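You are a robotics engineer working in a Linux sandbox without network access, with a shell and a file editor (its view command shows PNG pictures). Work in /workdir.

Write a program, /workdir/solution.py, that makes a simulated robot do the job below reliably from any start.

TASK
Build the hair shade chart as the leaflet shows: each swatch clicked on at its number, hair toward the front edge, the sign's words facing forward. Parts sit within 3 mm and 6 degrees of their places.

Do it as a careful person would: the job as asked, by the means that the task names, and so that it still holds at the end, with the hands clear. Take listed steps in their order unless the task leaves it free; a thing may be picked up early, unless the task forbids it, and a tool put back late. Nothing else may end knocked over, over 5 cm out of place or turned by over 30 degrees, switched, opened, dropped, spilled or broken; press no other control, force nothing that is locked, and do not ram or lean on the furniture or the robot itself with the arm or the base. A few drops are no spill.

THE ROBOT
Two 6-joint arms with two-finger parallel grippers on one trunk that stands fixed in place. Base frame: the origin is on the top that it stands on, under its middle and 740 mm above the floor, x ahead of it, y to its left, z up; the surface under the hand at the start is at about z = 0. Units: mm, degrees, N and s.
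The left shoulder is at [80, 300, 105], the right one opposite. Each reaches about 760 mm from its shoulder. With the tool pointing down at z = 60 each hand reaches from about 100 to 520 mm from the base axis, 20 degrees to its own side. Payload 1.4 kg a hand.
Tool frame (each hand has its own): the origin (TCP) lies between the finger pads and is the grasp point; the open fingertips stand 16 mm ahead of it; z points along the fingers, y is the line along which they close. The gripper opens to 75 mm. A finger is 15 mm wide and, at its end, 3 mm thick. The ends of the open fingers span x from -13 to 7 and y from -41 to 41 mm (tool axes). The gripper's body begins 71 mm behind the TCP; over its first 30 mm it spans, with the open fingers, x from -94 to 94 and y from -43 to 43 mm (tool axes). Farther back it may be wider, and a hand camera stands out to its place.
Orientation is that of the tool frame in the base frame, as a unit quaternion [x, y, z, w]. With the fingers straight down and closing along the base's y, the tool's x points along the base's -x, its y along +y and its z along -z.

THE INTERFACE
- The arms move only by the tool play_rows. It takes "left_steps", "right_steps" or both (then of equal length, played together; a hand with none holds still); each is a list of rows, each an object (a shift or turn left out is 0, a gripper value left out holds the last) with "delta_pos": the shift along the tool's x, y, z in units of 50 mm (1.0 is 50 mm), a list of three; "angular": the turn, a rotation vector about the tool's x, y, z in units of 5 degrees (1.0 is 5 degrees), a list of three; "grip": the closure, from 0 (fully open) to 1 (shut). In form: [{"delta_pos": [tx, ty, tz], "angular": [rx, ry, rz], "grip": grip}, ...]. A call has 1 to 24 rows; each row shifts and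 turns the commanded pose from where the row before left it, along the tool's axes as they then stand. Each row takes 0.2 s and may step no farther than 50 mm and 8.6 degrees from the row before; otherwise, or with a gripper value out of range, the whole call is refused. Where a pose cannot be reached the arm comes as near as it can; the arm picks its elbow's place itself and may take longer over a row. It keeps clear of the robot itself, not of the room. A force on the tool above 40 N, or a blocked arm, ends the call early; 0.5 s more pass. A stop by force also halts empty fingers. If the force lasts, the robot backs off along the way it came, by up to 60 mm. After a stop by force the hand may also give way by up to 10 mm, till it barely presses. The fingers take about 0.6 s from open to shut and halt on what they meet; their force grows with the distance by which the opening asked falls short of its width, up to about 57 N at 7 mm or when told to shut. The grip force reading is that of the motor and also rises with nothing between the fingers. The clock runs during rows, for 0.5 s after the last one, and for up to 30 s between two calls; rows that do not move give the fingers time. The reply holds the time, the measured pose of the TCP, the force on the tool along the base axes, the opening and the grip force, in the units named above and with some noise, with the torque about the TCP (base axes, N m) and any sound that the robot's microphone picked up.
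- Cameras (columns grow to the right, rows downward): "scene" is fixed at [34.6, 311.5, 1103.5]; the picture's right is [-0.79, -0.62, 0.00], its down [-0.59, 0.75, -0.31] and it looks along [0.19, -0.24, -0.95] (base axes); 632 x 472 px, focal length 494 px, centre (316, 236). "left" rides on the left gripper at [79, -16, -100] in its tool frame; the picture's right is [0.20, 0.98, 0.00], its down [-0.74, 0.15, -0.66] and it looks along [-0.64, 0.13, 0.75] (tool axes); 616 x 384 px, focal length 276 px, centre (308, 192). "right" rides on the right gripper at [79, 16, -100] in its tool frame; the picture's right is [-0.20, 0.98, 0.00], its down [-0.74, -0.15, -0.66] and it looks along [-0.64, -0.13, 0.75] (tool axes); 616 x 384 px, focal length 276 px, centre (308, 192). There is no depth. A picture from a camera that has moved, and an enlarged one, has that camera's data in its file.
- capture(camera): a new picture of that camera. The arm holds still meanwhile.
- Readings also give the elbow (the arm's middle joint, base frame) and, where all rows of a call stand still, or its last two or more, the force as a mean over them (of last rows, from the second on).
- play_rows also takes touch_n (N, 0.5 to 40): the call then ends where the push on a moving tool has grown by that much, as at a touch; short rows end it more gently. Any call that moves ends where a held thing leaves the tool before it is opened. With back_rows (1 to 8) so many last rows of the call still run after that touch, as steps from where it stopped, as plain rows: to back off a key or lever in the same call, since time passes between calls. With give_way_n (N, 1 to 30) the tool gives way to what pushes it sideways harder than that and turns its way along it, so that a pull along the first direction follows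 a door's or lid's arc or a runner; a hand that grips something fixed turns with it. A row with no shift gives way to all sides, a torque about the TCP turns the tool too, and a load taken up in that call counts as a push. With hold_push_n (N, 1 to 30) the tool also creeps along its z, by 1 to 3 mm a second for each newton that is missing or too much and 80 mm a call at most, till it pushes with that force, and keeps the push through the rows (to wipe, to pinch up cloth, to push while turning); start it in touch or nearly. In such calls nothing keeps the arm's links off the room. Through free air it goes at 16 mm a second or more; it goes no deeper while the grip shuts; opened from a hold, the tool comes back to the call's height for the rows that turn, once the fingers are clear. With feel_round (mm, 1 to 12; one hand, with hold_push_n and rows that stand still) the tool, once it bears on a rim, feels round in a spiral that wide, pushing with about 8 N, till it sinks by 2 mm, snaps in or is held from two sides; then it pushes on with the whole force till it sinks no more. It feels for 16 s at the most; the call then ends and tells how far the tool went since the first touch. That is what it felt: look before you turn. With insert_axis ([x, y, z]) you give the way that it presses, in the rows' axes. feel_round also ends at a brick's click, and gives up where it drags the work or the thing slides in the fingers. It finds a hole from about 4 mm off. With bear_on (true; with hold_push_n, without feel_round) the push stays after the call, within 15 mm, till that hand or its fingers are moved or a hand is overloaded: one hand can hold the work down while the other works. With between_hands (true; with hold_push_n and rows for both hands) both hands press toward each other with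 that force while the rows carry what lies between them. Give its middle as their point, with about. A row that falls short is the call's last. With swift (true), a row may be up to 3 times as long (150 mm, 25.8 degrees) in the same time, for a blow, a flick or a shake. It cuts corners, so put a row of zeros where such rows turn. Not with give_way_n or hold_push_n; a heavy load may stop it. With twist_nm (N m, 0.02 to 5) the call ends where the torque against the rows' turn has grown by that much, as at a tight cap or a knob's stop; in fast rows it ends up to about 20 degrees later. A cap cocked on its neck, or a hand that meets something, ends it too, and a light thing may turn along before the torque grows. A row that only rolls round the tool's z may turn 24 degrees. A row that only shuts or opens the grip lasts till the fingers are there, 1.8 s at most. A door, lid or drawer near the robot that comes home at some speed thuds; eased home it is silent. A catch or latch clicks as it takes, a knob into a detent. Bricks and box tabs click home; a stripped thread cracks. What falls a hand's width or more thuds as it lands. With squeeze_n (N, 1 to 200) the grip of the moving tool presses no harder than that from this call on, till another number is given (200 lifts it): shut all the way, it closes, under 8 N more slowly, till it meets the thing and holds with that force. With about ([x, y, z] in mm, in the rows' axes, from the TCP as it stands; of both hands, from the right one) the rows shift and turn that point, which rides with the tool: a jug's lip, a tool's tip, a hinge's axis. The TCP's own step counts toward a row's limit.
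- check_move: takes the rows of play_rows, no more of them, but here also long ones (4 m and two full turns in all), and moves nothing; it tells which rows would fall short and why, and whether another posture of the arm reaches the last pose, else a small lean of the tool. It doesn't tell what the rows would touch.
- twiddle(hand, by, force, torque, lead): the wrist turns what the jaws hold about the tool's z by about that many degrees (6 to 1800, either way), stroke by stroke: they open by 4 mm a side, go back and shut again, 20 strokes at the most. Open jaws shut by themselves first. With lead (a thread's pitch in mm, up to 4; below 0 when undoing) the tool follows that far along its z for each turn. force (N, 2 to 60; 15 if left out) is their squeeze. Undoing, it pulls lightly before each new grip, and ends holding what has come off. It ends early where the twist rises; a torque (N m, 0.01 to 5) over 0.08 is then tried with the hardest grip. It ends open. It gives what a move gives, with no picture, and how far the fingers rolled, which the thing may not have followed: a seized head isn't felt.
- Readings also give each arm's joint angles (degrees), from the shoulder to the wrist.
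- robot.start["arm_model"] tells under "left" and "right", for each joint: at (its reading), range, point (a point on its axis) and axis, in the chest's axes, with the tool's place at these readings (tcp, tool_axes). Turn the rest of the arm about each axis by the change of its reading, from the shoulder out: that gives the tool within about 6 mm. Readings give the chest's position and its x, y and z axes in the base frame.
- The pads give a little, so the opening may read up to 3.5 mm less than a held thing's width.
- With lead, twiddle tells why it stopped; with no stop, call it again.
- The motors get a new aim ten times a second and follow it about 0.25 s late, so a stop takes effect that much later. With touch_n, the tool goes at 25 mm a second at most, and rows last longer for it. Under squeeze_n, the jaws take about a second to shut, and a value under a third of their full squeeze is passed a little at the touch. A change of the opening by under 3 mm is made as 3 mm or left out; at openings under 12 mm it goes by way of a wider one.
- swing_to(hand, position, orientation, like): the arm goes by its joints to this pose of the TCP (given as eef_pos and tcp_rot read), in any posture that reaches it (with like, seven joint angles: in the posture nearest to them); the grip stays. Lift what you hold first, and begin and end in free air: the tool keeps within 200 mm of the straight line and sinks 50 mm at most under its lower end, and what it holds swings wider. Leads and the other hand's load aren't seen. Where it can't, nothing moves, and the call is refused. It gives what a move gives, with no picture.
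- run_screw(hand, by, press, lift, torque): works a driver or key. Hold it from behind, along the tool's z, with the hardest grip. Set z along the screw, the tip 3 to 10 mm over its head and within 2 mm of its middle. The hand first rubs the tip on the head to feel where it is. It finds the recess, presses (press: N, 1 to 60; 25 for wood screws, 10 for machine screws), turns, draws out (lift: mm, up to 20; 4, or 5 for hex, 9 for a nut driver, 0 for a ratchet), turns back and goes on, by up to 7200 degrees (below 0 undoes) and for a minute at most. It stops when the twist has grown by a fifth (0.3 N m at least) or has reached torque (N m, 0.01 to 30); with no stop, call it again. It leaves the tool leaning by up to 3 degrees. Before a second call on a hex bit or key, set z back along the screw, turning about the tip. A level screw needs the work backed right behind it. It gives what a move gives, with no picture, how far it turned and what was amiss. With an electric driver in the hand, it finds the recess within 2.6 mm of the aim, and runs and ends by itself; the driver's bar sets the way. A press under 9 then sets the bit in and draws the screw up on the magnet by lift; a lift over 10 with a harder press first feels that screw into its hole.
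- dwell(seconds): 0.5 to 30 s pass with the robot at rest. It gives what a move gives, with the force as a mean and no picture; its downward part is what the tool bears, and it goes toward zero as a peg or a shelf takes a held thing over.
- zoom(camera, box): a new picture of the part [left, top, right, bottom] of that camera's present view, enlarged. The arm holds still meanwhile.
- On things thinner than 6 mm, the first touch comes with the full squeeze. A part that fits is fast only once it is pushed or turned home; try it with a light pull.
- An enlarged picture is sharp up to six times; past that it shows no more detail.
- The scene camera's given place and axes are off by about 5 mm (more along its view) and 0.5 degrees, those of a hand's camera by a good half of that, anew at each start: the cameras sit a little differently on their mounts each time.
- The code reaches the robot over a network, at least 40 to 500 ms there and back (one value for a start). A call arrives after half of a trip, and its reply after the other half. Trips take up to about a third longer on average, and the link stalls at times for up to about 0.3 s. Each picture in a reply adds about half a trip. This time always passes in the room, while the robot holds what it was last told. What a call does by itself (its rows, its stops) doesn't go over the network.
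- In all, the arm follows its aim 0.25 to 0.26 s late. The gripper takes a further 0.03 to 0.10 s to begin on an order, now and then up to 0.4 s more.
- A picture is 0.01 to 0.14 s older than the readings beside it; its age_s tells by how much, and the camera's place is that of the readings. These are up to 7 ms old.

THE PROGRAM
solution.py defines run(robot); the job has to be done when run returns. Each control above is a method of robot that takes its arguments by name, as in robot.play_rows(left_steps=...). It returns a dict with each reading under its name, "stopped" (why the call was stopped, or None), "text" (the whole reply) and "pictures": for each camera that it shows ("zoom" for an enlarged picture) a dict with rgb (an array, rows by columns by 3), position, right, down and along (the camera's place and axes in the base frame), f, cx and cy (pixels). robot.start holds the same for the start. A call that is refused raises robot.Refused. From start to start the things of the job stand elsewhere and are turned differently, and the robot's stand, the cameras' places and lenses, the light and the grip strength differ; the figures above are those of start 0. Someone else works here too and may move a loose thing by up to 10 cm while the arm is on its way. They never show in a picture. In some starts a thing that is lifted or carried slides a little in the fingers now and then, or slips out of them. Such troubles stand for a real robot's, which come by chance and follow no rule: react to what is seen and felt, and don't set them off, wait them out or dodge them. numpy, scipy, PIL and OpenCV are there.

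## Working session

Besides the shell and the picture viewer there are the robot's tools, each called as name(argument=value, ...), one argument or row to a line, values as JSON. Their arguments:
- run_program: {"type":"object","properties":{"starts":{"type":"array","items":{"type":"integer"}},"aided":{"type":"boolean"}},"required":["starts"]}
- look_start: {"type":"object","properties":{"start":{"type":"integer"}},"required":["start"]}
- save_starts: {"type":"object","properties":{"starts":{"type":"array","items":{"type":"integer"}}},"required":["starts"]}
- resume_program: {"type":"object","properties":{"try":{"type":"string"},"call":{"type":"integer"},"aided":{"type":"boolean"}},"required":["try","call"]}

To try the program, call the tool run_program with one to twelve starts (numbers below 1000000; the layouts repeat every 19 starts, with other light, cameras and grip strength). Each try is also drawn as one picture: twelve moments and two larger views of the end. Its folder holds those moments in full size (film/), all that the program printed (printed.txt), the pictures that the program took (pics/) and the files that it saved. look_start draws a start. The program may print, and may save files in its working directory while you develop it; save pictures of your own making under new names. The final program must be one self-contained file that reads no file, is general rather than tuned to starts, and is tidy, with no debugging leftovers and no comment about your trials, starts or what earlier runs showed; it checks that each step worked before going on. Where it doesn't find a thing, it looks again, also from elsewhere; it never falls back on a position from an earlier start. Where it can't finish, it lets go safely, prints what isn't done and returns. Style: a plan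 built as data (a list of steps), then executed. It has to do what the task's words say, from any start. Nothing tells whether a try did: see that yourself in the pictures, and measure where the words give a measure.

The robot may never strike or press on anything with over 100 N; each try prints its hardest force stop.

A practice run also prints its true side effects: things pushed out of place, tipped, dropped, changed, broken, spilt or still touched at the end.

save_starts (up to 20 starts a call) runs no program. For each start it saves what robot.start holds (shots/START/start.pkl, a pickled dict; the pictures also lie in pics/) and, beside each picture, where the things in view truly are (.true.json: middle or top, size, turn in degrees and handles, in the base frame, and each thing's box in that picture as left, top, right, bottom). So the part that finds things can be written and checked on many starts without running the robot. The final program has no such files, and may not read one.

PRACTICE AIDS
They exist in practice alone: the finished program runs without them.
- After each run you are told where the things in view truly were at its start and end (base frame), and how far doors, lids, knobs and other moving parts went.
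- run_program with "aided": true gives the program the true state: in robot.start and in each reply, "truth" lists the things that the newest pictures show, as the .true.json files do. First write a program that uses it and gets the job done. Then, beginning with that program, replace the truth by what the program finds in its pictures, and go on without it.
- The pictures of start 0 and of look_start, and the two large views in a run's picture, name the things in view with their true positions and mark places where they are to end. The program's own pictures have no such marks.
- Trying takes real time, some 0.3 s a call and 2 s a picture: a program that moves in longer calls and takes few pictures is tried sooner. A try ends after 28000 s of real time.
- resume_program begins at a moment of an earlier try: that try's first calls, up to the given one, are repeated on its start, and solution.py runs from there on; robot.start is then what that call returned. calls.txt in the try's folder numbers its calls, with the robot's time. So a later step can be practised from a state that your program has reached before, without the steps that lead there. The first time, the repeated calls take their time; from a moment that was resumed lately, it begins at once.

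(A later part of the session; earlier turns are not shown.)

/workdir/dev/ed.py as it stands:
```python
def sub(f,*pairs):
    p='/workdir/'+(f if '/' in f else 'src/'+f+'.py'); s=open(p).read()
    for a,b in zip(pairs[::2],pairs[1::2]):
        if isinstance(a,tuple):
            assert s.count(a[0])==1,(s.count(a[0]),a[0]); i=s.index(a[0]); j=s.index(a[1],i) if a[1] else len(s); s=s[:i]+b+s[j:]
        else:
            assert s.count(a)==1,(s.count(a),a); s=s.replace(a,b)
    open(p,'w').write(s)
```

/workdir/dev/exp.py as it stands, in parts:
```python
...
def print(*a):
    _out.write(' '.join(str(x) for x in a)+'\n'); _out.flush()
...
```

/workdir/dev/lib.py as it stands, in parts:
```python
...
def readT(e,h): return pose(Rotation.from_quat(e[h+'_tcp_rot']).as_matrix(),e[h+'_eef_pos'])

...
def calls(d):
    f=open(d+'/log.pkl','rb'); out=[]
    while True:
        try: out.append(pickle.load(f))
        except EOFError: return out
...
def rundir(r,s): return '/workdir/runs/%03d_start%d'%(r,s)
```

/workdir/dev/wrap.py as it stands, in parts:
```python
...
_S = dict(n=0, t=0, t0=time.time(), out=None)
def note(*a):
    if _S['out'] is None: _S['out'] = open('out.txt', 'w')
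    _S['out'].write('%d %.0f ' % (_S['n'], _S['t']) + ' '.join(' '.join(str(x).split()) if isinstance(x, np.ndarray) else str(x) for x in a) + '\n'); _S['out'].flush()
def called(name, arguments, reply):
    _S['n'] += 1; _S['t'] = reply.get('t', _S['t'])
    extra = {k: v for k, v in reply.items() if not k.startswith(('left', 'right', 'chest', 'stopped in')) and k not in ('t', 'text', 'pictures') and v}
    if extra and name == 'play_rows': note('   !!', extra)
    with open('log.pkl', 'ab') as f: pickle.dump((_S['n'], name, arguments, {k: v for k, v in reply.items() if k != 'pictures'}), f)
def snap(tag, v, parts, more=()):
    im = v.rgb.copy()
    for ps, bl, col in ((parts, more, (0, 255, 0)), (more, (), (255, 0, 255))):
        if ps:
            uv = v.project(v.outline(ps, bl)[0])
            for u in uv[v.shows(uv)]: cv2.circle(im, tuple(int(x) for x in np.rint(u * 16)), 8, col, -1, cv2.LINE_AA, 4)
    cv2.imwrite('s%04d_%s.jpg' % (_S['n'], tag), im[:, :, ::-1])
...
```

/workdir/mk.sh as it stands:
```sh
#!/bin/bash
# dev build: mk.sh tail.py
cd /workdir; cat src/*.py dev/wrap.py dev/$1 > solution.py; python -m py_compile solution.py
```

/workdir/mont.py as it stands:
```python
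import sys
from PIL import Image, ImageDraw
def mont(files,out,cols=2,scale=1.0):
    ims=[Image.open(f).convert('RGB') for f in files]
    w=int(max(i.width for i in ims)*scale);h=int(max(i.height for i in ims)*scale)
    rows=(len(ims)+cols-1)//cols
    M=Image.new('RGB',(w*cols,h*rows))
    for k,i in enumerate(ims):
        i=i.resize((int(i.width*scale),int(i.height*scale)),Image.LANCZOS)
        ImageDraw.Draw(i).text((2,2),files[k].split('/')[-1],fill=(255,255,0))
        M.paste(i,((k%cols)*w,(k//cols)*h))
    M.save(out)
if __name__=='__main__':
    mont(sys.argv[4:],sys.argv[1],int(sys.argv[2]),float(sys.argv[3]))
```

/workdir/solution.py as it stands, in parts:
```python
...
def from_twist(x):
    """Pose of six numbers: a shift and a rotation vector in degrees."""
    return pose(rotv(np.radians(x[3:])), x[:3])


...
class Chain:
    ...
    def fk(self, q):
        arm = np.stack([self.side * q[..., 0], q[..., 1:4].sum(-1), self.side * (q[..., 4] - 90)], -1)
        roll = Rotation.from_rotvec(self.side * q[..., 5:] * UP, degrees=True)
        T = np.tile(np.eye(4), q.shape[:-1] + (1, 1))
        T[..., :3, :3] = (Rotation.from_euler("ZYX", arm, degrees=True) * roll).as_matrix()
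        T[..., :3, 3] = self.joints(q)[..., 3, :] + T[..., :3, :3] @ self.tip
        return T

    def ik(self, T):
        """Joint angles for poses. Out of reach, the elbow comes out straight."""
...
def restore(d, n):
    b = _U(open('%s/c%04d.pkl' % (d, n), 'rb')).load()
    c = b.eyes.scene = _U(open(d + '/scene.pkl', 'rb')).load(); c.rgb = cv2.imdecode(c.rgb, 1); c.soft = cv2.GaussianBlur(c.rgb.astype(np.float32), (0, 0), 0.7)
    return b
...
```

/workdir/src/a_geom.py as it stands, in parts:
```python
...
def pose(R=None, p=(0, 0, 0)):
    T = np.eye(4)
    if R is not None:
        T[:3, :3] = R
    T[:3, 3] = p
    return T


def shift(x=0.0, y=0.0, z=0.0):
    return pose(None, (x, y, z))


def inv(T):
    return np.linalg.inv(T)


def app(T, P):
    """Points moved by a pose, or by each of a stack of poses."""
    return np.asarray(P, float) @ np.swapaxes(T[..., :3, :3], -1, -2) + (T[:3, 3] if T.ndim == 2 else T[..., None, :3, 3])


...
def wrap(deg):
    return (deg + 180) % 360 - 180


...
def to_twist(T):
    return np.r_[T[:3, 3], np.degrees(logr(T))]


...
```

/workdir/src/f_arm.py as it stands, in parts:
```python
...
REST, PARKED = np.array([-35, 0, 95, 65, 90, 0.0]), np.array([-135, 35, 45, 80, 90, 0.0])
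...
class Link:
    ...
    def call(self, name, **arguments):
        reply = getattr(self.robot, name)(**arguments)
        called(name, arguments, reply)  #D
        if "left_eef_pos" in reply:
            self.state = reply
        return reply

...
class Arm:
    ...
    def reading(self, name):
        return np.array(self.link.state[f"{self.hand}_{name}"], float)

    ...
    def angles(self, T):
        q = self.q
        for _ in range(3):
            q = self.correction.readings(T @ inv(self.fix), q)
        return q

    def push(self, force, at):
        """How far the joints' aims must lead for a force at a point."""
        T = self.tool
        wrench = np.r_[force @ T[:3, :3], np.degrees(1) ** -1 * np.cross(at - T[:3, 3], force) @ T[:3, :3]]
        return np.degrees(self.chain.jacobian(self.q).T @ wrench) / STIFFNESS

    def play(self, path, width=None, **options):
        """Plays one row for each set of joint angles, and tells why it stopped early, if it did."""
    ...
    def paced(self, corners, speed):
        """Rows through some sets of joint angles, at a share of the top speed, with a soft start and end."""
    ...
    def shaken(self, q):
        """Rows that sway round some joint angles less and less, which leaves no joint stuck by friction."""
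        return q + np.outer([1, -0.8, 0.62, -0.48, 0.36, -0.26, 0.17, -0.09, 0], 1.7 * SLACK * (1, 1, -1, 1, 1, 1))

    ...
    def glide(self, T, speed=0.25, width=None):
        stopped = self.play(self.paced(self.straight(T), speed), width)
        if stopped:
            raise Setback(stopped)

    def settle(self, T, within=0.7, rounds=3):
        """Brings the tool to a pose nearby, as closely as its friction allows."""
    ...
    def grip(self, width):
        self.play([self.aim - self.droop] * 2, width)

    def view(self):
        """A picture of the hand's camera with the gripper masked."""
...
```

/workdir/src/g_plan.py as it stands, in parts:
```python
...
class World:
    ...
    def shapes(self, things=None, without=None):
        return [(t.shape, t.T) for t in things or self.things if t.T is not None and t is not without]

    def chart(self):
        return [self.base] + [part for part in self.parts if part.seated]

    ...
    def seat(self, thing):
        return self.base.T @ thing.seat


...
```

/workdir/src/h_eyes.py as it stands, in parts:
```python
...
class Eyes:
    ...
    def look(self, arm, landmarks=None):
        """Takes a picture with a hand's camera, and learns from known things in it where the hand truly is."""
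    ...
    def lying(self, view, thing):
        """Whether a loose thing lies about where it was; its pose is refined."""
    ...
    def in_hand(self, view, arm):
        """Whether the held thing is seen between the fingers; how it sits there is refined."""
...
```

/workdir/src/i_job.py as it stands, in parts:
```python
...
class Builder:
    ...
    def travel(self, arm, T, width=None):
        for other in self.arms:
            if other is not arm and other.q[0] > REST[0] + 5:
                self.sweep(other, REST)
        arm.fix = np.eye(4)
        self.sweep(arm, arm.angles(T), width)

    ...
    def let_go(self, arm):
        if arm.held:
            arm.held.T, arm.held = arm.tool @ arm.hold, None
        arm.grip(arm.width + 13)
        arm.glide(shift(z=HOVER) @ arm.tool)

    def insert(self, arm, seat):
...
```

View /workdir/runs/008_start3/film.png

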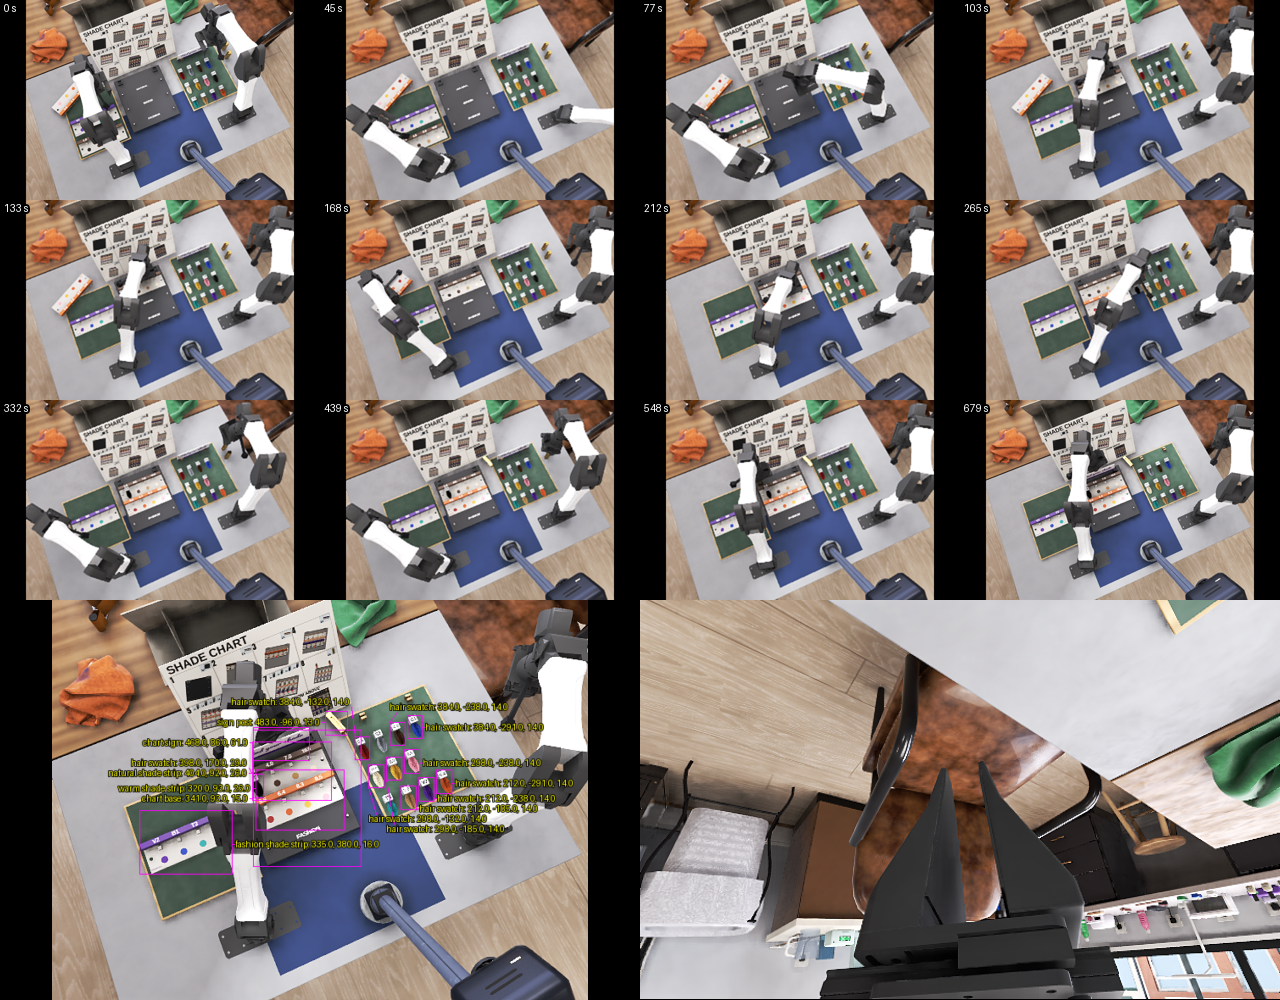

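```bash
cd /workdir/dev; cat lib.py; python - <<'E'
from lib import *
C=calls(rundir(8,4))
for c in C:
    if c[0] in (143,144,145,149,151,163):
        print(c[0],c[1],len(c[2].get('left_steps',[])),len(c[2].get('right_steps',[])))
        print(c[3]['text'][:1100])
E
```

```text
import glob, json, pickle, time, sys, os
for _f in sorted(glob.glob('/workdir/src/*.py')): exec(compile(open(_f).read(),_f,'exec'))
exec(open('/workdir/dev/wrap.py').read())
def note(*a): print(*a)
def snap(*a): pass
def called(*a): pass
def loadpic(f):
    f=f[:-4] if f.endswith('.png') else f
    p=json.load(open(f+'.json')); p={k:np.array(v) if isinstance(v,list) else v for k,v in p.items()}
    p['rgb']=cv2.imread(f+'.png')[:,:,::-1].copy(); return p
def save(im,n='a'): cv2.imwrite(f'/workdir/v/{n}.png',np.ascontiguousarray(im[:,:,::-1]) if im.ndim==3 else im)
def tile(ims,cols):
    h=max(i.shape[0] for i in ims); w=max(i.shape[1] for i in ims)
    M=np.zeros((h*((len(ims)+cols-1)//cols),w*cols,3),np.uint8)
    for k,i in enumerate(ims): M[k//cols*h:k//cols*h+i.shape[0],k%cols*w:k%cols*w+i.shape[1]]=i if i.ndim==3 else i[...,None]
    return M
def draw(v,parts,blockers=(),s=1,im=None,col=(0,255,0),text=None):
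    if im is None:
        im=v.rgb.copy(); im[v.covered>0]=im[v.covered>0]//2+np.array([40,0,0],np.uint8)
        im=cv2.resize(im,None,fx=s,fy=s,interpolation=cv2.INTER_CUBIC if s>1 else cv2.INTER_AREA)
    if parts:
        P,D=v.outline(parts,blockers); uv=v.project(P)
        for u in uv[v.shows(uv)]: cv2.circle(im,tuple(int(x) for x in np.rint(((u+.5)*s-.5)*16)),12,col,-1,cv2.LINE_AA,4)
    if text: cv2.putText(im,text,(3,12),0,.45,(255,255,0))
    return im
def rect(v,F,xr,yr,s):
    X,Y=np.meshgrid(np.arange(xr[1],xr[0],-1/s),np.arange(yr[1],yr[0],-1/s),indexing='ij')
    return v.colours(v.project(app(F,np.stack([X,Y,0*X],-1)))).astype(np.uint8)
def runpics(run):
    """(call, name, kw, readings, picture file) for each picture of a run that saved log.pkl"""
    d=glob.glob(f'/workdir/runs/{run:03d}_*')[0]
    log=pickle.load(open(d+'/log.pkl','rb'))
    fs=sorted([f for f in glob.glob(d+'/pics/*.png') if not os.path.basename(f).startswith('000_')],key=lambda f:int(os.path.basename(f).split('_')[0]))
    out=[];last=None
    for n,name,kw,e in log:
        if 'left_eef_pos' in e: last=e
        if name in('capture','zoom') and len(out)<len(fs): out.append((n,name,kw,last,fs[len(out)]))
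    return out,log
def readT(e,h): return pose(Rotation.from_quat(e[h+'_tcp_rot']).as_matrix(),e[h+'_eef_pos'])

def coverfingers(v,T,w):
    for s in(-1,1):
        P=np.array([(9,0,17),(-6,0,17),(9,4,17),(-6,4,17),(14,0,-65),(-65,0,-65),(18,26,-65),(-65,26,-65)],float)
        P[:,1]=s*(P[:,1]+w/2); v.cover(app(T,P),3*v.f/130)
    v.cover(app(T,grid([-94,5],[-60,60],[-66,-80])),5)
def mosaic(s):
    fs=sorted(glob.glob(f'/workdir/runs/006_start{s}/pics/*zoom.png'))
    return stitch(loadpic(sorted(glob.glob(f'/workdir/runs/006_start{s}/pics/*scene.png'))[-1]),[loadpic(f) for f in fs],3)
SV=[0,1,2,6,7,9,12,14,16,17]
def truth(s):
    T={}
    for cam in ['scene','left','right']:
        for t in json.load(open(f'/workdir/shots/{s%19}/pics/000_{cam}.true.json'))['things']: T[(t['name'],tuple(t['centre']))]=t
    return list(T.values())
def calls(d):
    f=open(d+'/log.pkl','rb'); out=[]
    while True:
        try: out.append(pickle.load(f))
        except EOFError: return out
def pictures(d):
    fs=sorted([f for f in glob.glob(d+'/pics/*.png') if not os.path.basename(f).startswith('000_')],key=lambda f:int(os.path.basename(f).split('_')[0]))
    out=[];last=None
    for n,name,kw,e in calls(d):
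        if 'left_eef_pos' in e: last=e
        if name in('capture','zoom') and len(out)<len(fs): out.append((n,kw['camera'],last,fs[len(out)]))
    return out
def rundir(r,s): return '/workdir/runs/%03d_start%d'%(r,s)
143 play_rows 4 0
t: 353.2
left_eef_pos: [118.9, -147.2, 84.1]
left_tcp_rot: [0.311, 0.945, -0.036, 0.091]
left_wrist_force: [1.0, -1.8, 0.2]
left_wrist_torque: [0.02, 0.0, -0.04]
left_gripper_width: 30.6
left_gripper_force: 0.1
left_joint angles: [81.3, 41.6, 0.0, 56.1, 73.8, 97.4, 44.3]
left_elbow: [89.0, 107.0, 301.9]
right_eef_pos: [314.2, -476.6, 167.3]
right_tcp_rot: [0.292, 0.94, -0.054, 0.167]
right_wrist_force: [-0.6, 0.7, -0.2]
right_wrist_torque: [0.0, -0.02, 0.01]
right_gripper_width: 30.3
right_gripper_force: 0.1
right_joint angles: [-34.7, -0.3, 0.0, 95.1, 65.0, 90.1, -0.2]
right_elbow: [75.0, -311.0, 369.0]
left joints allow a turn about the tool's z of: [170.0, -70.0]
chest position: [0.0, 0.1, 105.1]
chest axes: [[1.0, 0.0, 0.0], [0.0, 1.0, 0.0], [0.0, 0.0, 1.0]]
stops so far: 1, the hardest at 41 N
144 play_rows 13 0
t: 356.5
left_eef_pos: [117.0, -148.1, 66.2]
left_tcp_rot: [0.308, 0.946, -0.042, 0.095]
left_wrist_force: [-0.3, 1.0, -0.3]
left_wrist_torque: [0.01, 0.02, -0.01]
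left_gripper_width: 30.6
left_gripper_force: 0.1
left_joint angles: [81.6, 40.5, 0.0, 62.0, 68.3, 97.6, 44.9]
left_elbow: [88.1, 110.9, 306.0]
right_eef_pos: [314.2, -476.6, 167.3]
right_tcp_rot: [0.292, 0.94, -0.054, 0.167]
right_wrist_force: [0.4, -0.1, 0.0]
right_wrist_torque: [0.0, 0.02, 0.04]
right_gripper_width: 30.3
right_gripper_force: 0.0
right_joint angles: [-34.7, -0.3, 0.0, 95.1, 65.0, 90.1, -0.2]
right_elbow: [75.0, -311.0, 369.0]
left joints allow a turn about the tool's z of: [170.0, -70.0]
chest position: [0.0, 0.1, 105.1]
chest axes: [[1.0, 0.0, 0.0], [0.0, 1.0, 0.0], [0.0, 0.0, 1.0]]
stops so far: 1, the hardest at 41 N
145 play_rows 11 0
t: 359.4
left_eef_pos: [127.5, -150.3, 63.9]
left_tcp_rot: [0.302, 0.947, -0.034, 0.104]
left_wrist_force: [-0.7, 0.4, 0.1]
left_wrist_torque: [-0.03, 0.01, -0.02]
left_gripper_width: 30.6
left_gripper_force: 0.1
left_joint angles: [80.9, 41.9, 0.0, 60.2, 69.0, 98.9, 44.7]
left_elbow: [91.1, 106.0, 301.0]
right_eef_pos: [314.2, -476.6, 167.3]
right_tcp_rot: [0.292, 0.94, -0.054, 0.167]
right_wrist_force: [-0.1, -0.1, 0.0]
right_wrist_torque: [0.01, -0.02, 0.01]
right_gripper_width: 30.3
right_gripper_force: 0.0
right_joint angles: [-34.7, -0.3, 0.0, 95.1, 65.0, 90.1, -0.2]
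right_elbow: [75.0, -311.0, 369.0]
left joints allow a turn about the tool's z of: [170.0, -70.0]
chest position: [0.0, 0.1, 105.1]
chest axes: [[1.0, 0.0, 0.0], [0.0, 1.0, 0.0], [0.0, 0.0, 1.0]]
stops so far: 1, the hardest at 41 N
149 play_rows 19 0
t: 367.9
left_eef_pos: [434.5, 155.9, 87.9]
left_tcp_rot: [0.033, 0.999, -0.038, 0.012]
left_wrist_force: [-3.9, -5.3, 1.4]
left_wrist_torque: [-0.26, 0.33, 0.04]
left_gripper_width: 17.3
left_gripper_force: 59.7
left_joint angles: [17.9, 37.6, 0.0, 62.8, 77.1, 86.2, 14.2]
left_elbow: [232.0, 243.9, 314.0]
right_eef_pos: [314.2, -476.6, 167.3]
right_tcp_rot: [0.292, 0.94, -0.054, 0.167]
right_wrist_force: [-0.7, 0.3, -0.2]
right_wrist_torque: [0.01, 0.0, 0.0]
right_gripper_width: 30.3
right_gripper_force: 0.1
right_joint angles: [-34.7, -0.3, 0.0, 95.1, 65.0, 90.1, -0.2]
right_elbow: [75.0, -311.0, 369.0]
left joints allow a turn about the tool's z of: [130.0, -100.0]
chest position: [0.0, 0.1, 105.1]
chest axes: [[1.0, 0.0, 0.0], [0.0, 1.0, 0.0], [0.0, 0.0, 1.0]]
stops so far: 1, the hardest at 41 N
151 play_rows 11 0
t: 371.5
left_eef_pos: [434.6, 156.3, 87.7]
left_tcp_rot: [0.029, 0.999, -0.041, 0.013]
left_wrist_force: [-5.8, -4.8, 1.4]
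left_wrist_torque: [-0.34, 0.33, -0.02]
left_gripper_width: 17.3
left_gripper_force: 59.7
left_joint angles: [17.7, 37.3, 0.0, 63.4, 76.6, 85.9, 14.5]
left_elbow: [231.2, 245.0, 314.9]
right_eef_pos: [314.2, -476.6, 167.3]
right_tcp_rot: [0.292, 0.94, -0.054, 0.167]
right_wrist_force: [-0.1, 0.3, 0.5]
right_wrist_torque: [0.04, 0.02, 0.0]
right_gripper_width: 30.3
right_gripper_force: 0.1
right_joint angles: [-34.7, -0.3, 0.0, 95.1, 65.0, 90.1, -0.2]
right_elbow: [75.0, -311.0, 369.0]
left joints allow a turn about the tool's z of: [130.0, -100.0]
chest position: [0.0, 0.1, 105.1]
chest axes: [[1.0, 0.0, 0.0], [0.0, 1.0, 0.0], [0.0, 0.0, 1.0]]
stops so far: 1, the hardest at 41 N
163 play_rows 12 0
t: 402.1
left_eef_pos: [549.4, 148.0, 116.5]
left_tcp_rot: [0.007, 0.942, -0.068, 0.329]
left_wrist_force: [0.6, -0.9, -0.4]
left_wrist_torque: [0.0, 0.02, 0.01]
left_gripper_width: 17.3
left_gripper_force: 59.6
left_joint angles: [17.0, 27.3, 0.0, 78.7, 34.8, 93.1, 15.0]
left_elbow: [194.9, 258.8, 340.0]
right_eef_pos: [314.2, -476.6, 167.3]
right_tcp_rot: [0.292, 0.94, -0.054, 0.167]
right_wrist_force: [-0.8, 0.6, -0.1]
right_wrist_torque: [0.02, 0.03, 0.03]
right_gripper_width: 30.3
right_gripper_force: 0.0
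right_joint angles: [-34.7, -0.3, 0.0, 95.1, 65.0, 90.1, -0.2]
right_elbow: [75.0, -311.0, 369.0]
left joints allow a turn about the tool's z of: [130.0, -100.0]
chest position: [0.0, 0.1, 105.1]
chest axes: [[1.0, 0.0, 0.0], [0.0, 1.0, 0.0], [0.0, 0.0, 1.0]]
stops so far: 1, the hardest at 41 N
```

View /workdir/runs/008_start4/film.png

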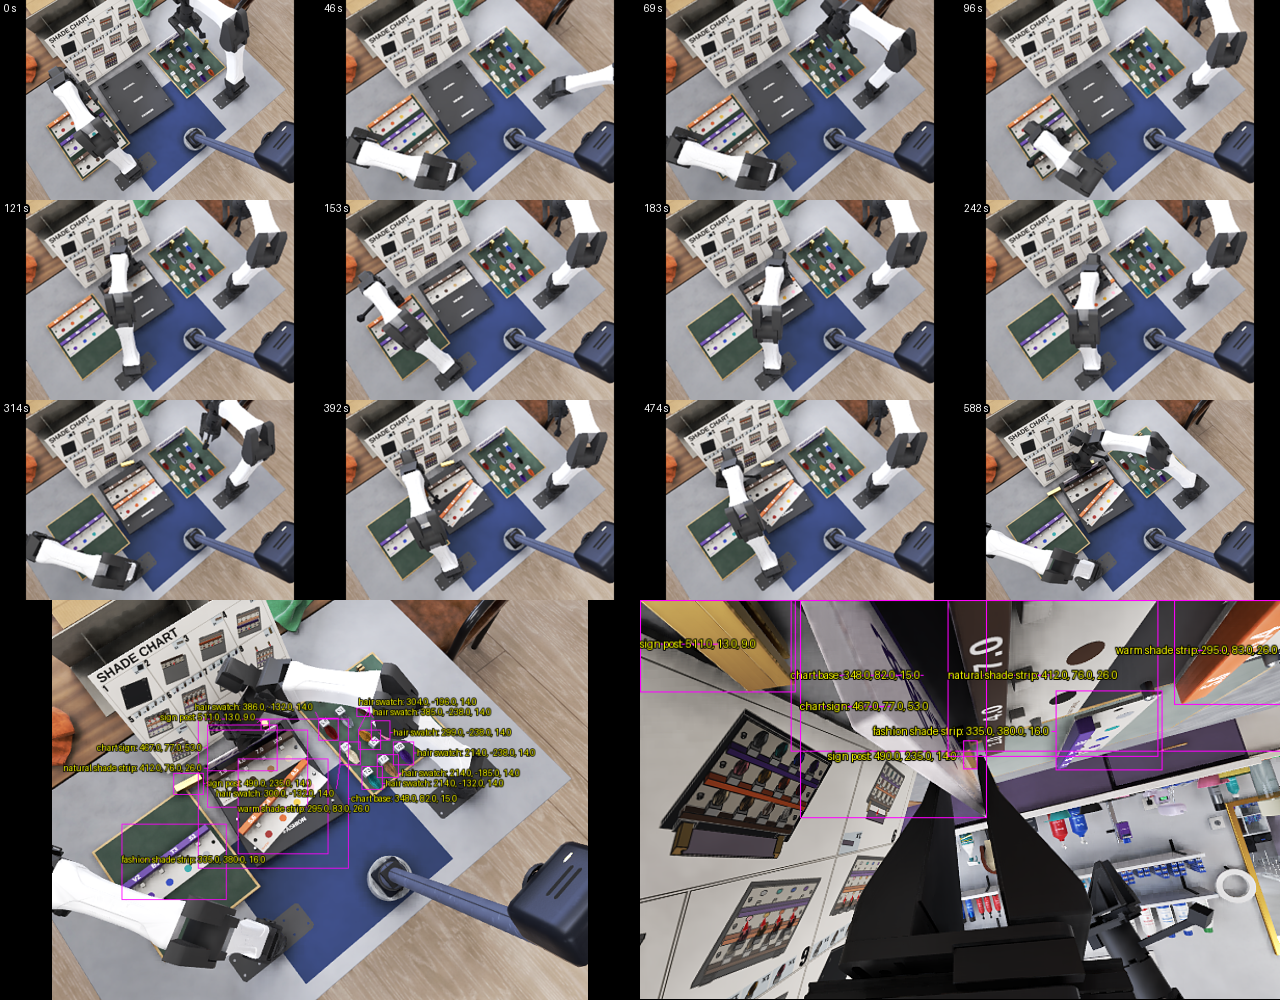

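```bash
cd /workdir/dev; grep -l swing_to *.py ../runs/*/solution.py; ls ../runs; cat > j1.py <<'E'
from lib import *
def chainlog(d,h):
    b=restore(d,sorted(int(os.path.basename(f)[1:5]) for f in glob.glob(d+'/c0*.pkl'))[0])
    n0=sorted(int(os.path.basename(f)[1:5]) for f in glob.glob(d+'/c0*.pkl'))[0]
    arm=b.arms[h=='right']; ch=arm.chain; T=ch.fk(arm.aim); qprev=arm.q; out=[]
    for n,name,kw,e in calls(d):
        if n<=n0 or name!='play_rows': continue
        q=ch.ik(readT(e,h))
        if h+'_steps' not in kw:
            if e['stopped']: out.append((n,'other stop',None,qprev,q,e))
            qprev=q; continue
        A=[ch.ik(T)]
        for r in kw[h+'_steps']:
            T=T@from_twist(np.r_[np.array(r['delta_pos'])*50,np.array(r['angular'])*5]); A.append(ch.ik(T))
        out.append((n,'stop' if e['stopped'] else 'feel' if 'hold_push_n' in kw else '',np.array(A),qprev,q,e))
        if e['stopped']: T=readT(e,h)
        qprev=q
    return ch,out
if __name__=='__main__':
    ch,out=chainlog(rundir(8,4),'left')
    for n,tag,A,qp,q,e in out:
        if n>150: break
        if A is None: print(n,tag,q-qp); continue
        print(n,tag,len(A)-1,'moved',np.round(q-qp,1),'err',A[-1]-q, e['left_wrist_force'][2])
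E
python j1.py
```

```text
002_start3
003_start4
004_start4
005_start4
005_start8
006_start0
006_start1
006_start12
006_start14
006_start16
006_start17
006_start2
006_start6
006_start7
006_start9
007_start3
007_start4
008_start3
008_start4
28  19 moved [  18.8   -9.2   33.4    0.2   -7.5 -104.8] err [-0.08 -0.34  0.26  0.09 -0.1  -0.06] 0.9
30  3 moved [-0.   1.2  0.5 -0.6  0.   0.1] err [ 0.01 -0.13  0.39 -0.54  0.06 -0.09] -0.4
31  13 moved [-0.1  1.4  4.3 -6.  -0.1 -0.2] err [ 0.07  0.18 -0.1  -0.08  0.13  0.12] 0.2
33  2 moved [ 0.  0. -0. -0. -0.  0.] err [ 0.04  0.17 -0.09 -0.07  0.13  0.09] 0.2
34  5 moved [ 0.1 -1.7 -5.2  7.2  0.   0. ] err [-0.01 -0.46 -0.18  0.25  0.07  0.08] -2.1
35  15 moved [ 47.4  51.5 -69.1  10.9  -0.4  44.3] err [ 0.08  1.08 -2.08  1.13  0.67  0.08] -2.1
37  9 moved [ 0.2  1.5 -1.5  0.7  0.4 -0.6] err [-0.03 -0.21 -0.03  0.02  0.2   0.4 ] -0.8
38  9 moved [-0.1 -0.3  0.3 -0.   0.1  0.4] err [ 0.05 -0.17 -0.28  0.12  0.17  0.18] -0.7
39  9 moved [-0.1 -0.   0.5 -0.4  0.  -0.2] err [ 0.15 -0.18 -0.97  0.58  0.14  0.25] -1.8
41  9 moved [ 0.1 -0.1  0.1 -0.4 -0.  -0. ] err [ 0.03  0.06 -0.84  0.53  0.07  0.25] -2.0
42  9 moved [-0.   0.2  0.   0.1 -0.  -0. ] err [-0.01 -0.02 -0.92  0.5   0.05  0.29] -0.5
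43  9 moved [-0.1  0.2 -0.4  0.2 -0.1  0.1] err [ 0.05 -0.26 -0.64  0.33  0.12  0.26] -0.1
45  6 moved [ 0.  -0.3  3.7 -3.6  0.1  0.1] err [-0.08 -0.15 -0.47  0.1  -0.04  0.16] 0.2
46  12 moved [-0.   0.1  0.3 -0.2 -0.3 -0.2] err [-0.07  0.98 -0.32  0.52 -0.12  0.32] 3.1
48  12 moved [ 0.2  0.1  0.  -0.1  0.5  0.2] err [-0.03  2.3   0.36  0.52 -0.49  0.11] 6.8
50  13 moved [ 0.2  0.7 -1.   0.9  0.4  0.2] err [ 0.    3.86  1.99 -0.15 -1.08  0.14] 11.7
52  13 moved [ 0.2  0.2 -0.1  0.2  0.7  0.1] err [ 0.04  5.94  2.5  -0.2  -1.9   0.27] 16.1
54  13 moved [0.2 0.3 0.  0.3 0.4 0.2] err [ 0.03  7.77  3.21 -0.53 -2.64  0.2 ] 24.6
56  13 moved [ 0.2  0.6  0.3 -0.2  0.7  0.2] err [ 0.06  9.05  4.35 -0.91 -4.01  0.21] 28.9
58  7 moved [-0.2 -0.7 -0.9  0.2  0.2  0. ] err [ 0.26  0.55  0.18  0.22 -0.13  0.26] 2.6
59  2 moved [ 0.1  0.1  0.3  0.1 -0.1  0. ] err [ 0.19  0.41 -0.16  0.09 -0.04  0.22] -0.4
60  5 moved [-0.   0.1 -7.7  7.3 -0.1 -0. ] err [ 0.04  0.27 -0.87  0.4   0.15  0.27] -0.1
62  10 moved [-37.5  -9.   17.4  -6.6   4.3 -33.1] err [-0.01  0.04  0.7  -0.15  0.19  0.04] 0.1
64  3 moved [ 0.   0.3  1.4 -1.   0.2 -0.3] err [-0.13  0.35 -0.03 -0.22  0.34  0.  ] -0.5
65  13 moved [-0.2  0.8  4.4 -5.4  0.2 -0.4] err [ 0.08  0.14 -0.26  0.41  0.19  0.36] 0.8
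66  9 moved [0.  0.4 0.2 0.3 0.1 0.2] err [ 0.1   0.01 -0.1   0.15  0.2   0.26] 0.6
68  2 moved [ 0.   0.  -0.1  0.  -0.   0. ] err [ 0.08 -0.01 -0.05  0.11  0.2   0.25] 1.7
69  5 moved [ 0.1  0.2 -5.7  6.3  0.1  0. ] err [ 0.03 -0.86 -0.29  0.38  0.11  0.3 ] -1.4
70  15 moved [44.7 -9.4 11.5 -3.4 -1.  40.9] err [ 0.5   0.49 -0.25 -0.16  0.34  0.69] -0.7
72  11 moved [ 0.6 -1.1  3.8 -3.9  0.4  1. ] err [ 0.08 -0.03 -0.98  0.57  0.18  0.2 ] -1.6
73  9 moved [-0.  -0.  -0.7  0.1 -0.1 -0.1] err [ 0.12 -0.03 -0.83  0.76  0.24  0.28] -1.5
74  9 moved [ 0.2 -0.1 -0.   0.3  0.1  0.3] err [-0.02  0.05 -0.88  0.64  0.15  0.06] -0.6
76  9 moved [ 0.1 -0.2  1.4 -1.5  0.1  0.1] err [-0.07  0.02 -0.9   0.61  0.21  0.18] -0.6
77  9 moved [-0.1  0.  -0.2  0.2  0.   0. ] err [-0.01 -0.01 -0.74  0.42  0.24  0.19] -2.3
79  9 moved [-0.  -0.1 -0.  -0.3  0.3  0.2] err [-0.01 -0.02 -0.5   0.4   0.11 -0.01] -1.3
80  9 moved [ 0.   0.   0.3  0.  -0.3 -0.4] err [-0.04 -0.08 -0.63  0.35  0.32  0.23] -1.4
81  9 moved [ 0.1 -0.1  0.  -0.2  0.1  0.1] err [-0.1  -0.03 -0.68  0.44  0.36  0.23] -1.7
83  9 moved [-0.1 -0.1  0.2  0.1  0.4  0.1] err [-0.03 -0.1  -0.7   0.26  0.09  0.15] -1.4
84  9 moved [ 0.1 -0.2  0.1 -0.2 -0.3 -0. ] err [-0.12  0.07 -0.79  0.31  0.18  0.14] -1.6
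85  9 moved [-0.1  0.2 -0.3  0.2  0.1  0. ] err [-0.03  0.   -0.52  0.15  0.08  0.1 ] -1.0
86  6 moved [ 0.1 -0.4  1.8 -1.6  0.3  0.1] err [-0.03  0.93  0.83 -1.97 -0.31  0.06] 7.4
87  12 moved [ 0.1  0.4 -0.7  1.  -0.8  0.1] err [-0.11  1.    0.03 -0.83 -0.33 -0.02] 2.3
89  12 moved [-0.1 -0.3  0.6 -0.2 -0.7 -0.2] err [-0.05  1.88  0.51 -1.84 -0.7   0.03] 7.3
91  4 moved [-0.  -0.1  0.  -0.1  0.2 -0. ] err [-0.13 -0.26 -0.36 -1.09  0.33 -0.09] -2.0
92 feel 3 moved [-0.2 -2.1  3.1 -3.6  0.8  1.3] err [ 0.09  1.88 -3.49  2.5  -0.45 -1.42] 6.8
93  14 moved [-0.1  2.9 -2.4  2.  -1.3 -0.6] err [ 0.52  4.15 -1.19  1.51 -2.53 -2.17] 17.7
95  13 moved [-1.1 -2.5  3.8 -3.5 -3.  -1.4] err [ 0.43  5.56  0.54 -1.1  -3.17 -2.25] 26.3
97  13 moved [-1.5 -0.7  1.8 -1.5 -2.6 -1.5] err [ 0.63  6.64  1.98  0.25 -3.41 -2.86] 32.3
99 stop 13 moved [ 0.  -1.  -0.5  0.1  0.3  0.6] err [-0.83  7.38  7.11 -2.03 -6.04 -4.42] 0.3
101  2 moved [ 0.  0. -0. -0.  0.  0.] err [-0.01 -0.05  0.05  0.   -0.   -0.02] 0.0
102  2 moved [-0.2 -0.1  0.3 -0.8 -0.2 -0.1] err [ 0.19  0.06 -0.22  0.82  0.22  0.06] 1.7
103  5 moved [-0.1  0.3 -5.5  6.4 -0.1 -0.8] err [ 0.04 -1.32 -0.22  0.21  0.09  0.72] -1.0
105  19 moved [-71.1 -22.6   6.5  -0.9   8.1  53.5] err [-0.96 -1.27  0.01  0.22 -0.67  0.51] 1.3
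117 other stop [ 0.1   0.    0.02 -0.02  0.03  0.09]
141  20 moved [115.2  40.4 -41.2  10.8   5.   41.1] err [-0.89  1.68 -3.19  2.07  1.73  0.13] 0.1
143  4 moved [ 0.1 -0.2  2.7 -1.8  1.3  3.8] err [-0.63  0.63 -2.43  0.88  1.69  0.55] 0.2
144  13 moved [ 0.3 -1.2  6.2 -5.7  0.2  0.6] err [-0.86  1.27 -2.5   1.1   1.53  0.03] -0.3
145  11 moved [-0.8  1.4 -1.9  0.8  1.3 -0.2] err [-0.76  0.94 -2.49  1.2   1.48  0.1 ] 0.1
147  2 moved [ 0.   0.1 -0.2  0.2  0.  -0.1] err [-0.79  0.89 -2.33  0.99  1.44  0.17] 0.1
148  5 moved [-0.1  0.7 -8.2  7.4  0.1 -0. ] err [-0.6   1.06 -2.47  1.16  1.26  0.05] -2.6
149  19 moved [-62.8  -5.1  11.1   0.4 -12.8 -30.4] err [-2.89 -1.57 -0.94 -7.09  7.97 -1.21] 1.4
```

```bash
cd /workdir/dev; sed -n '1,6p;116,124p' ../runs/008_start3/calls.txt; python - <<'E'
from lib import *
C=calls(rundir(8,3))
for c in C:
    if 118<=c[0]<=146: print(c[0],c[1],c[3].get('left_gripper_width'),c[3].get('left_gripper_force'),c[3].get('heard'),c[3].get('left_eef_pos'),c[3].get('left_wrist_force'),c[3].get('left_wrist_torque'))
print(C[142][3]['text'][:300])
E
cd ..; python mont.py v/a.png 2 1.3 runs/008_start3/s0122_held.jpg runs/008_start3/s0130_held.jpg runs/008_start3/s0133_held.jpg runs/008_start3/s0147_lying.jpg
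```

```text
1 5.8 s play_rows
2 11.3 s play_rows
3 11.5 s capture
4 11.8 s zoom
5 12.1 s zoom
6 12.4 s zoom
116 268.1 s play_rows
117 271.0 s play_rows
118 271.2 s capture
119 273.0 s play_rows
120 274.7 s play_rows
121 277.9 s play_rows
122 278.1 s capture
123 281.7 s play_rows
124 284.2 s play_rows
118 capture None None None None None None
119 play_rows 18.9 52.1 None [331.4, -79.7, 21.1] [-0.2, -1.4, -0.6] [0.0, 0.01, 0.02]
120 play_rows 18.9 52.0 None [330.9, -78.4, 48.3] [-0.4, 0.0, -1.2] [0.0, -0.01, 0.01]
121 play_rows 18.7 51.7 None [411.4, 168.8, 62.5] [0.9, 0.0, 1.1] [0.03, 0.01, 0.03]
122 capture None None None None None None
123 play_rows 21.2 52.2 None [412.3, 168.9, 57.1] [-0.2, 0.2, -0.9] [0.0, -0.02, -0.02]
124 play_rows 21.2 51.8 None [411.1, 170.4, 54.1] [0.4, -0.2, 1.0] [0.02, 0.03, 0.0]
125 play_rows 21.2 51.4 None [411.4, 168.9, 56.5] [-0.7, 0.8, -0.5] [0.02, -0.03, -0.02]
126 capture None None None None None None
127 play_rows 21.2 52.0 None [411.4, 167.9, 53.9] [0.4, -0.2, 1.1] [0.0, 0.04, 0.0]
128 play_rows 21.2 51.6 None [411.3, 169.0, 50.7] [0.1, 0.8, 0.2] [-0.01, 0.0, -0.01]
129 play_rows 21.2 52.0 None [411.2, 168.5, 51.2] [0.1, -0.3, -0.7] [0.01, -0.01, 0.0]
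130 capture None None None None None None
131 play_rows 21.2 51.8 None [409.8, 168.7, 44.2] [0.8, -1.0, 1.4] [0.03, 0.07, 0.01]
132 play_rows 21.2 52.5 None [409.9, 167.9, 40.1] [2.6, -1.1, 3.0] [0.01, 0.01, -0.02]
133 capture None None None None None None
134 play_rows 21.2 51.8 None [409.2, 168.0, 39.9] [0.9, -0.5, 8.7] [0.05, 0.33, -0.01]
135 capture None None None None None None
136 play_rows 21.2 52.2 None [409.9, 169.0, 37.8] [-0.2, -0.4, 12.5] [0.03, -0.08, 0.01]
137 capture None None None None None None
138 play_rows 21.2 52.4 snap [409.9, 168.7, 35.7] [1.7, 0.3, 19.4] [0.02, 0.3, -0.02]
139 capture None None None None None None
140 play_rows 21.2 51.8 None [407.6, 170.0, 33.3] [0.3, -1.2, 26.1] [0.05, -0.01, -0.05]
141 capture None None None None None None
142 play_rows 21.2 52.4 None [405.2, 169.9, 28.8] [-0.8, -1.9, 30.7] [0.23, 0.38, -0.02]
143 capture None None None None None None
144 play_rows 21.2 52.2 pop [409.3, 168.0, 38.9] [-1.3, 0.3, 4.6] [0.0, -0.02, 0.01]
145 play_rows 34.3 0.0 None [409.8, 167.7, 39.6] [-0.1, 0.1, 0.0] [-0.01, -0.03, -0.01]
146 play_rows 34.3 0.1 None [411.0, 167.7, 68.9] [0.1, 0.5, -0.6] [0.01, -0.03, 0.01]
taken
```

View /workdir/v/a.png

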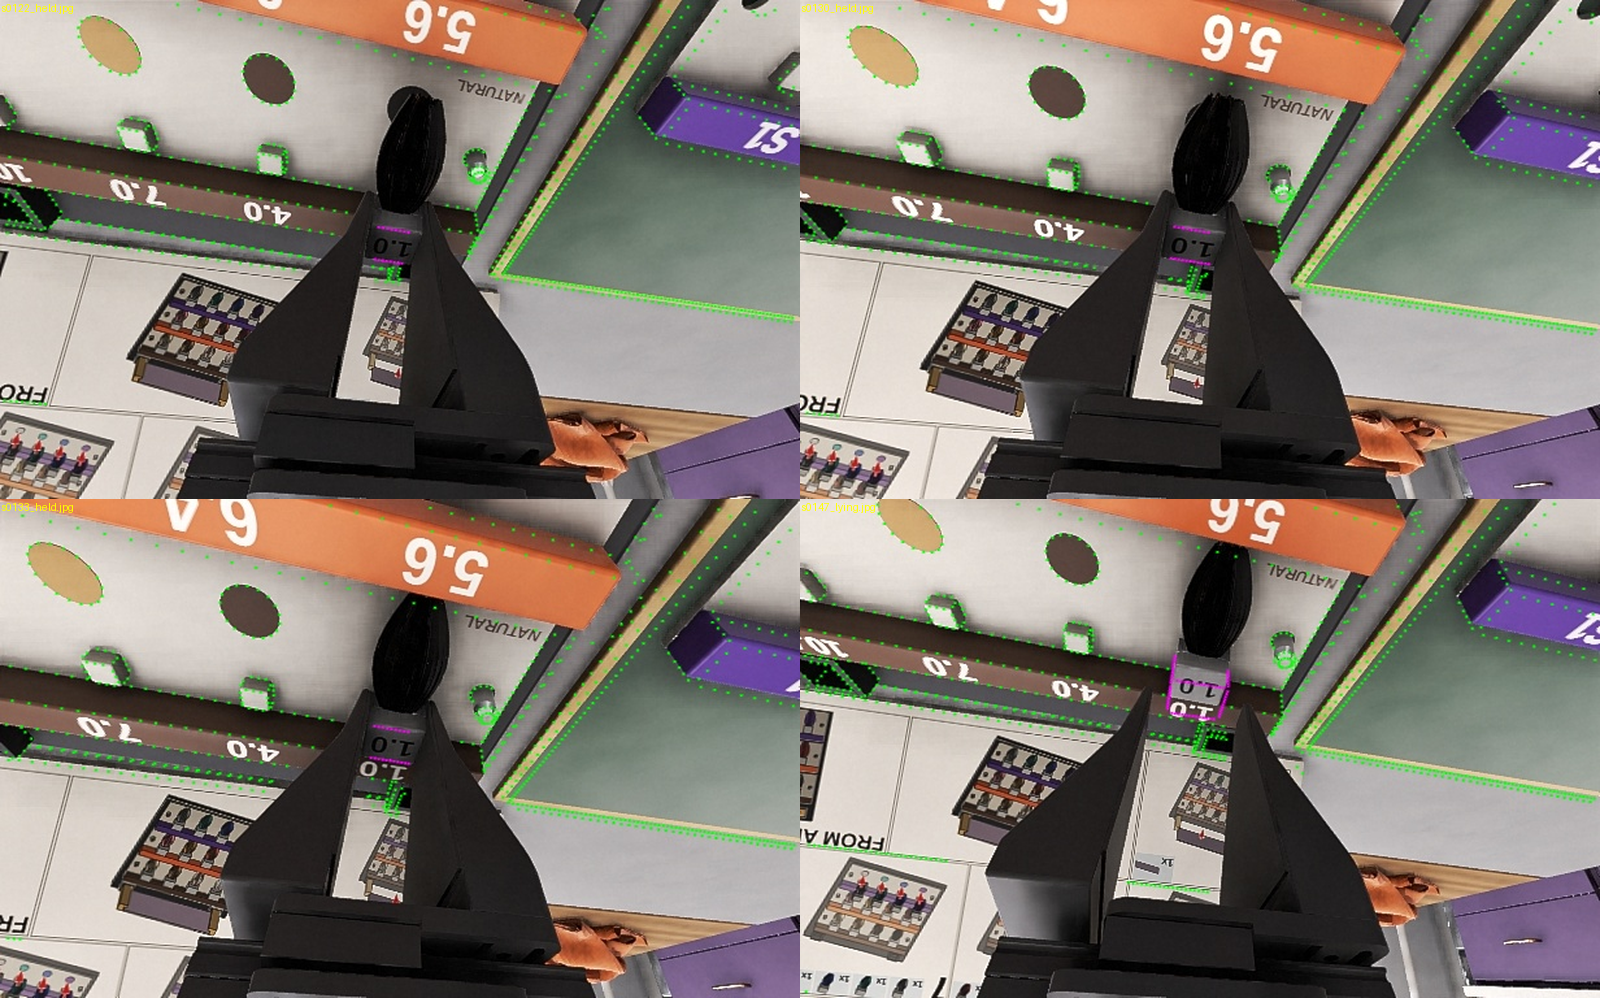

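```bash
cd /workdir; cat > dev/x2.py <<'E'
def run(robot):
    _S['robot']=robot; _S['n']=120
    try:
        b=restore('/workdir/runs/008_start3',120); b.link.state=robot.start
        arm,R=b.arms; thing=arm.held; seat=b.world.seat(thing)
        for p in b.world.parts:
            if p.seated: p.T=b.world.seat(p)
        # swing test
        r=b.link.call('check_move',right_steps=[{'delta_pos':[0,0,-0.2]},{'delta_pos':[-30,0,0]}]); note(r['text'])
        R.play(R.paced([REST+(3,2,-2,3,3,3)],1)); R.aim=REST+R.droop
        T=R.chain.fk(R.aim)
        r=b.link.call('swing_to',hand='right',position=list(T[:3,3]),orientation=list(Rotation.from_matrix(T[:3,:3]).as_quat()),like=list(np.insert(R.aim,2,0)))
        note('swing',R.aim-R.q, r['text'][:80], r['text'][-200:])
        R.play(R.shaken(REST)); note('shaken',R.aim-R.q)
        q=np.array([-80,20,60,70,90,60.]); R.play([*R.paced([q],1)]); note('far',R.aim-R.q); R.play(R.shaken(q)); note('far shaken',R.aim-R.q)
        def miss(): return to_twist(inv(seat) @ arm.tool @ arm.hold)
        def over(x,y,h): return seat @ shift(x,y,h) @ inv(arm.hold)
        b.travel(arm, over(0,0,19)); b.eyes.in_hand(b.eyes.look(arm,b.world.chart()),arm); note('miss',miss())
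        for x,y in ((0,1.3),(0,-1.3),(0,2.2),(0,-2.2),(0,3.2),(-1.3,0),(-2.2,0),(-3.2,0),(0,0)):
            arm.settle(over(x,y,11),0.5); b.eyes.look(arm,b.world.chart()); note('TRY',x,y,miss())
            m=miss(); arm.glide(over(x,y,-1),0.1); note('  down',miss(),arm.reading('wrist_force'))
            if x or y: arm.glide(over(x,y,12),0.2)
        b.eyes.look(arm,b.world.chart()); note('  seen',miss())
        b.let_go(arm); b.eyes.lying(b.eyes.look(arm,b.world.chart()),thing); note('RESULT',to_twist(inv(seat)@thing.T))
        tip=lambda h: pose(over(0,0,0)[:3,:3],app(seat,(0,0,17+h)))@shift(-1,0,-16)
        arm.grip(0); arm.settle(tip(4),1,2); arm.glide(tip(-2),0.1); note('touch',to_twist(inv(tip(0))@arm.tool),arm.reading('wrist_force'),arm.width)
        for force in (10,14,18,22,28):
            q=arm.angles(tip(-1))+arm.push(np.array([0,0,-force]),app(arm.tool,(1,0,16)))
            arm.play(arm.paced([q],0.3)); note('press',force,to_twist(inv(tip(0))@arm.tool),arm.reading('wrist_force'),arm.reading('wrist_torque'))
        snap('press',arm.view(),b.world.shapes())
        arm.play(arm.paced([arm.angles(tip(0)),arm.angles(tip(15))],0.3)); arm.grip(45)
        b.eyes.lying(b.eyes.look(arm,b.world.chart()),thing); note('RESULT',to_twist(inv(seat)@thing.T))
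    except Exception: note(traceback.format_exc())
E
python - <<'E'
import sys; sys.path.insert(0,'dev')
from ed import sub
sub('dev/wrap.py',"'stopped in'))","'stopped in', 'stops so'))","if extra and name == 'play_rows'","if extra and (name not in ('capture', 'zoom') or 'heard' in extra)")
E
./mk.sh x2.py
```

```text
(no output)
```

resume_program(
  try="008_start3",
  call=120,
)

```text
start 3: the program ran to its end; ended at 406 s after 74 calls; force stops 0; side effects: none; picture: runs/009_start3/film.png
truly, at the start (base frame, mm): chart base middle [341.0, 93.0, 15.0], turned -91.0 degrees; sign post middle [378.0, -404.0, 35.0], turned 65.0 degrees; sign post middle [431.0, -414.0, 35.0], turned 96.0 degrees; chart sign middle [470.0, -240.0, 37.0], turned -90.0 degrees; fashion shade strip middle [335.0, 380.0, 16.0], turned -90.0 degrees; natural shade strip middle [227.0, 380.0, 16.0], turned -90.0 degrees; warm shade strip middle [517.0, 445.0, 15.0], turned 120.0 degrees; hair swatch middle [299.0, -291.0, 14.0], turned -90.0 degrees; hair swatch middle [385.0, -238.0, 14.0], turned -90.0 degrees; hair swatch middle [213.0, -185.0, 14.0], turned -90.0 degrees; hair swatch middle [299.0, -132.0, 14.0], turned -90.0 degrees; hair swatch middle [385.0, -132.0, 14.0], turned -90.0 degrees; hair swatch middle [213.0, -291.0, 14.0], turned -90.0 degrees; hair swatch middle [299.0, -185.0, 14.0], turned -90.0 degrees; hair swatch middle [299.0, -238.0, 14.0], turned -90.0 degrees; hair swatch middle [213.0, -238.0, 14.0], turned -90.0 degrees
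truly, at the end (base frame, mm): chart base middle [341.0, 93.0, 15.0], turned -91.0 degrees; sign post middle [378.0, -404.0, 35.0], turned 65.0 degrees; sign post middle [431.0, -414.0, 35.0], turned 96.0 degrees; chart sign middle [470.0, -240.0, 37.0], turned -90.0 degrees; fashion shade strip middle [335.0, 380.0, 16.0], turned -90.0 degrees; natural shade strip middle [404.0, 91.0, 26.0], turned -91.0 degrees; warm shade strip middle [320.0, 93.0, 26.0], turned -91.0 degrees; hair swatch middle [398.0, 169.0, 29.0], turned -90.0 degrees; hair swatch middle [385.0, -238.0, 14.0], turned -90.0 degrees; hair swatch middle [213.0, -185.0, 14.0], turned -90.0 degrees; hair swatch middle [299.0, -132.0, 14.0], turned -90.0 degrees; hair swatch middle [385.0, -132.0, 14.0], turned -90.0 degrees; hair swatch middle [213.0, -291.0, 14.0], turned -90.0 degrees; hair swatch middle [299.0, -185.0, 14.0], turned -90.0 degrees; hair swatch middle [299.0, -238.0, 14.0], turned -90.0 degrees; hair swatch middle [213.0, -238.0, 14.0], turned -90.0 degrees
```

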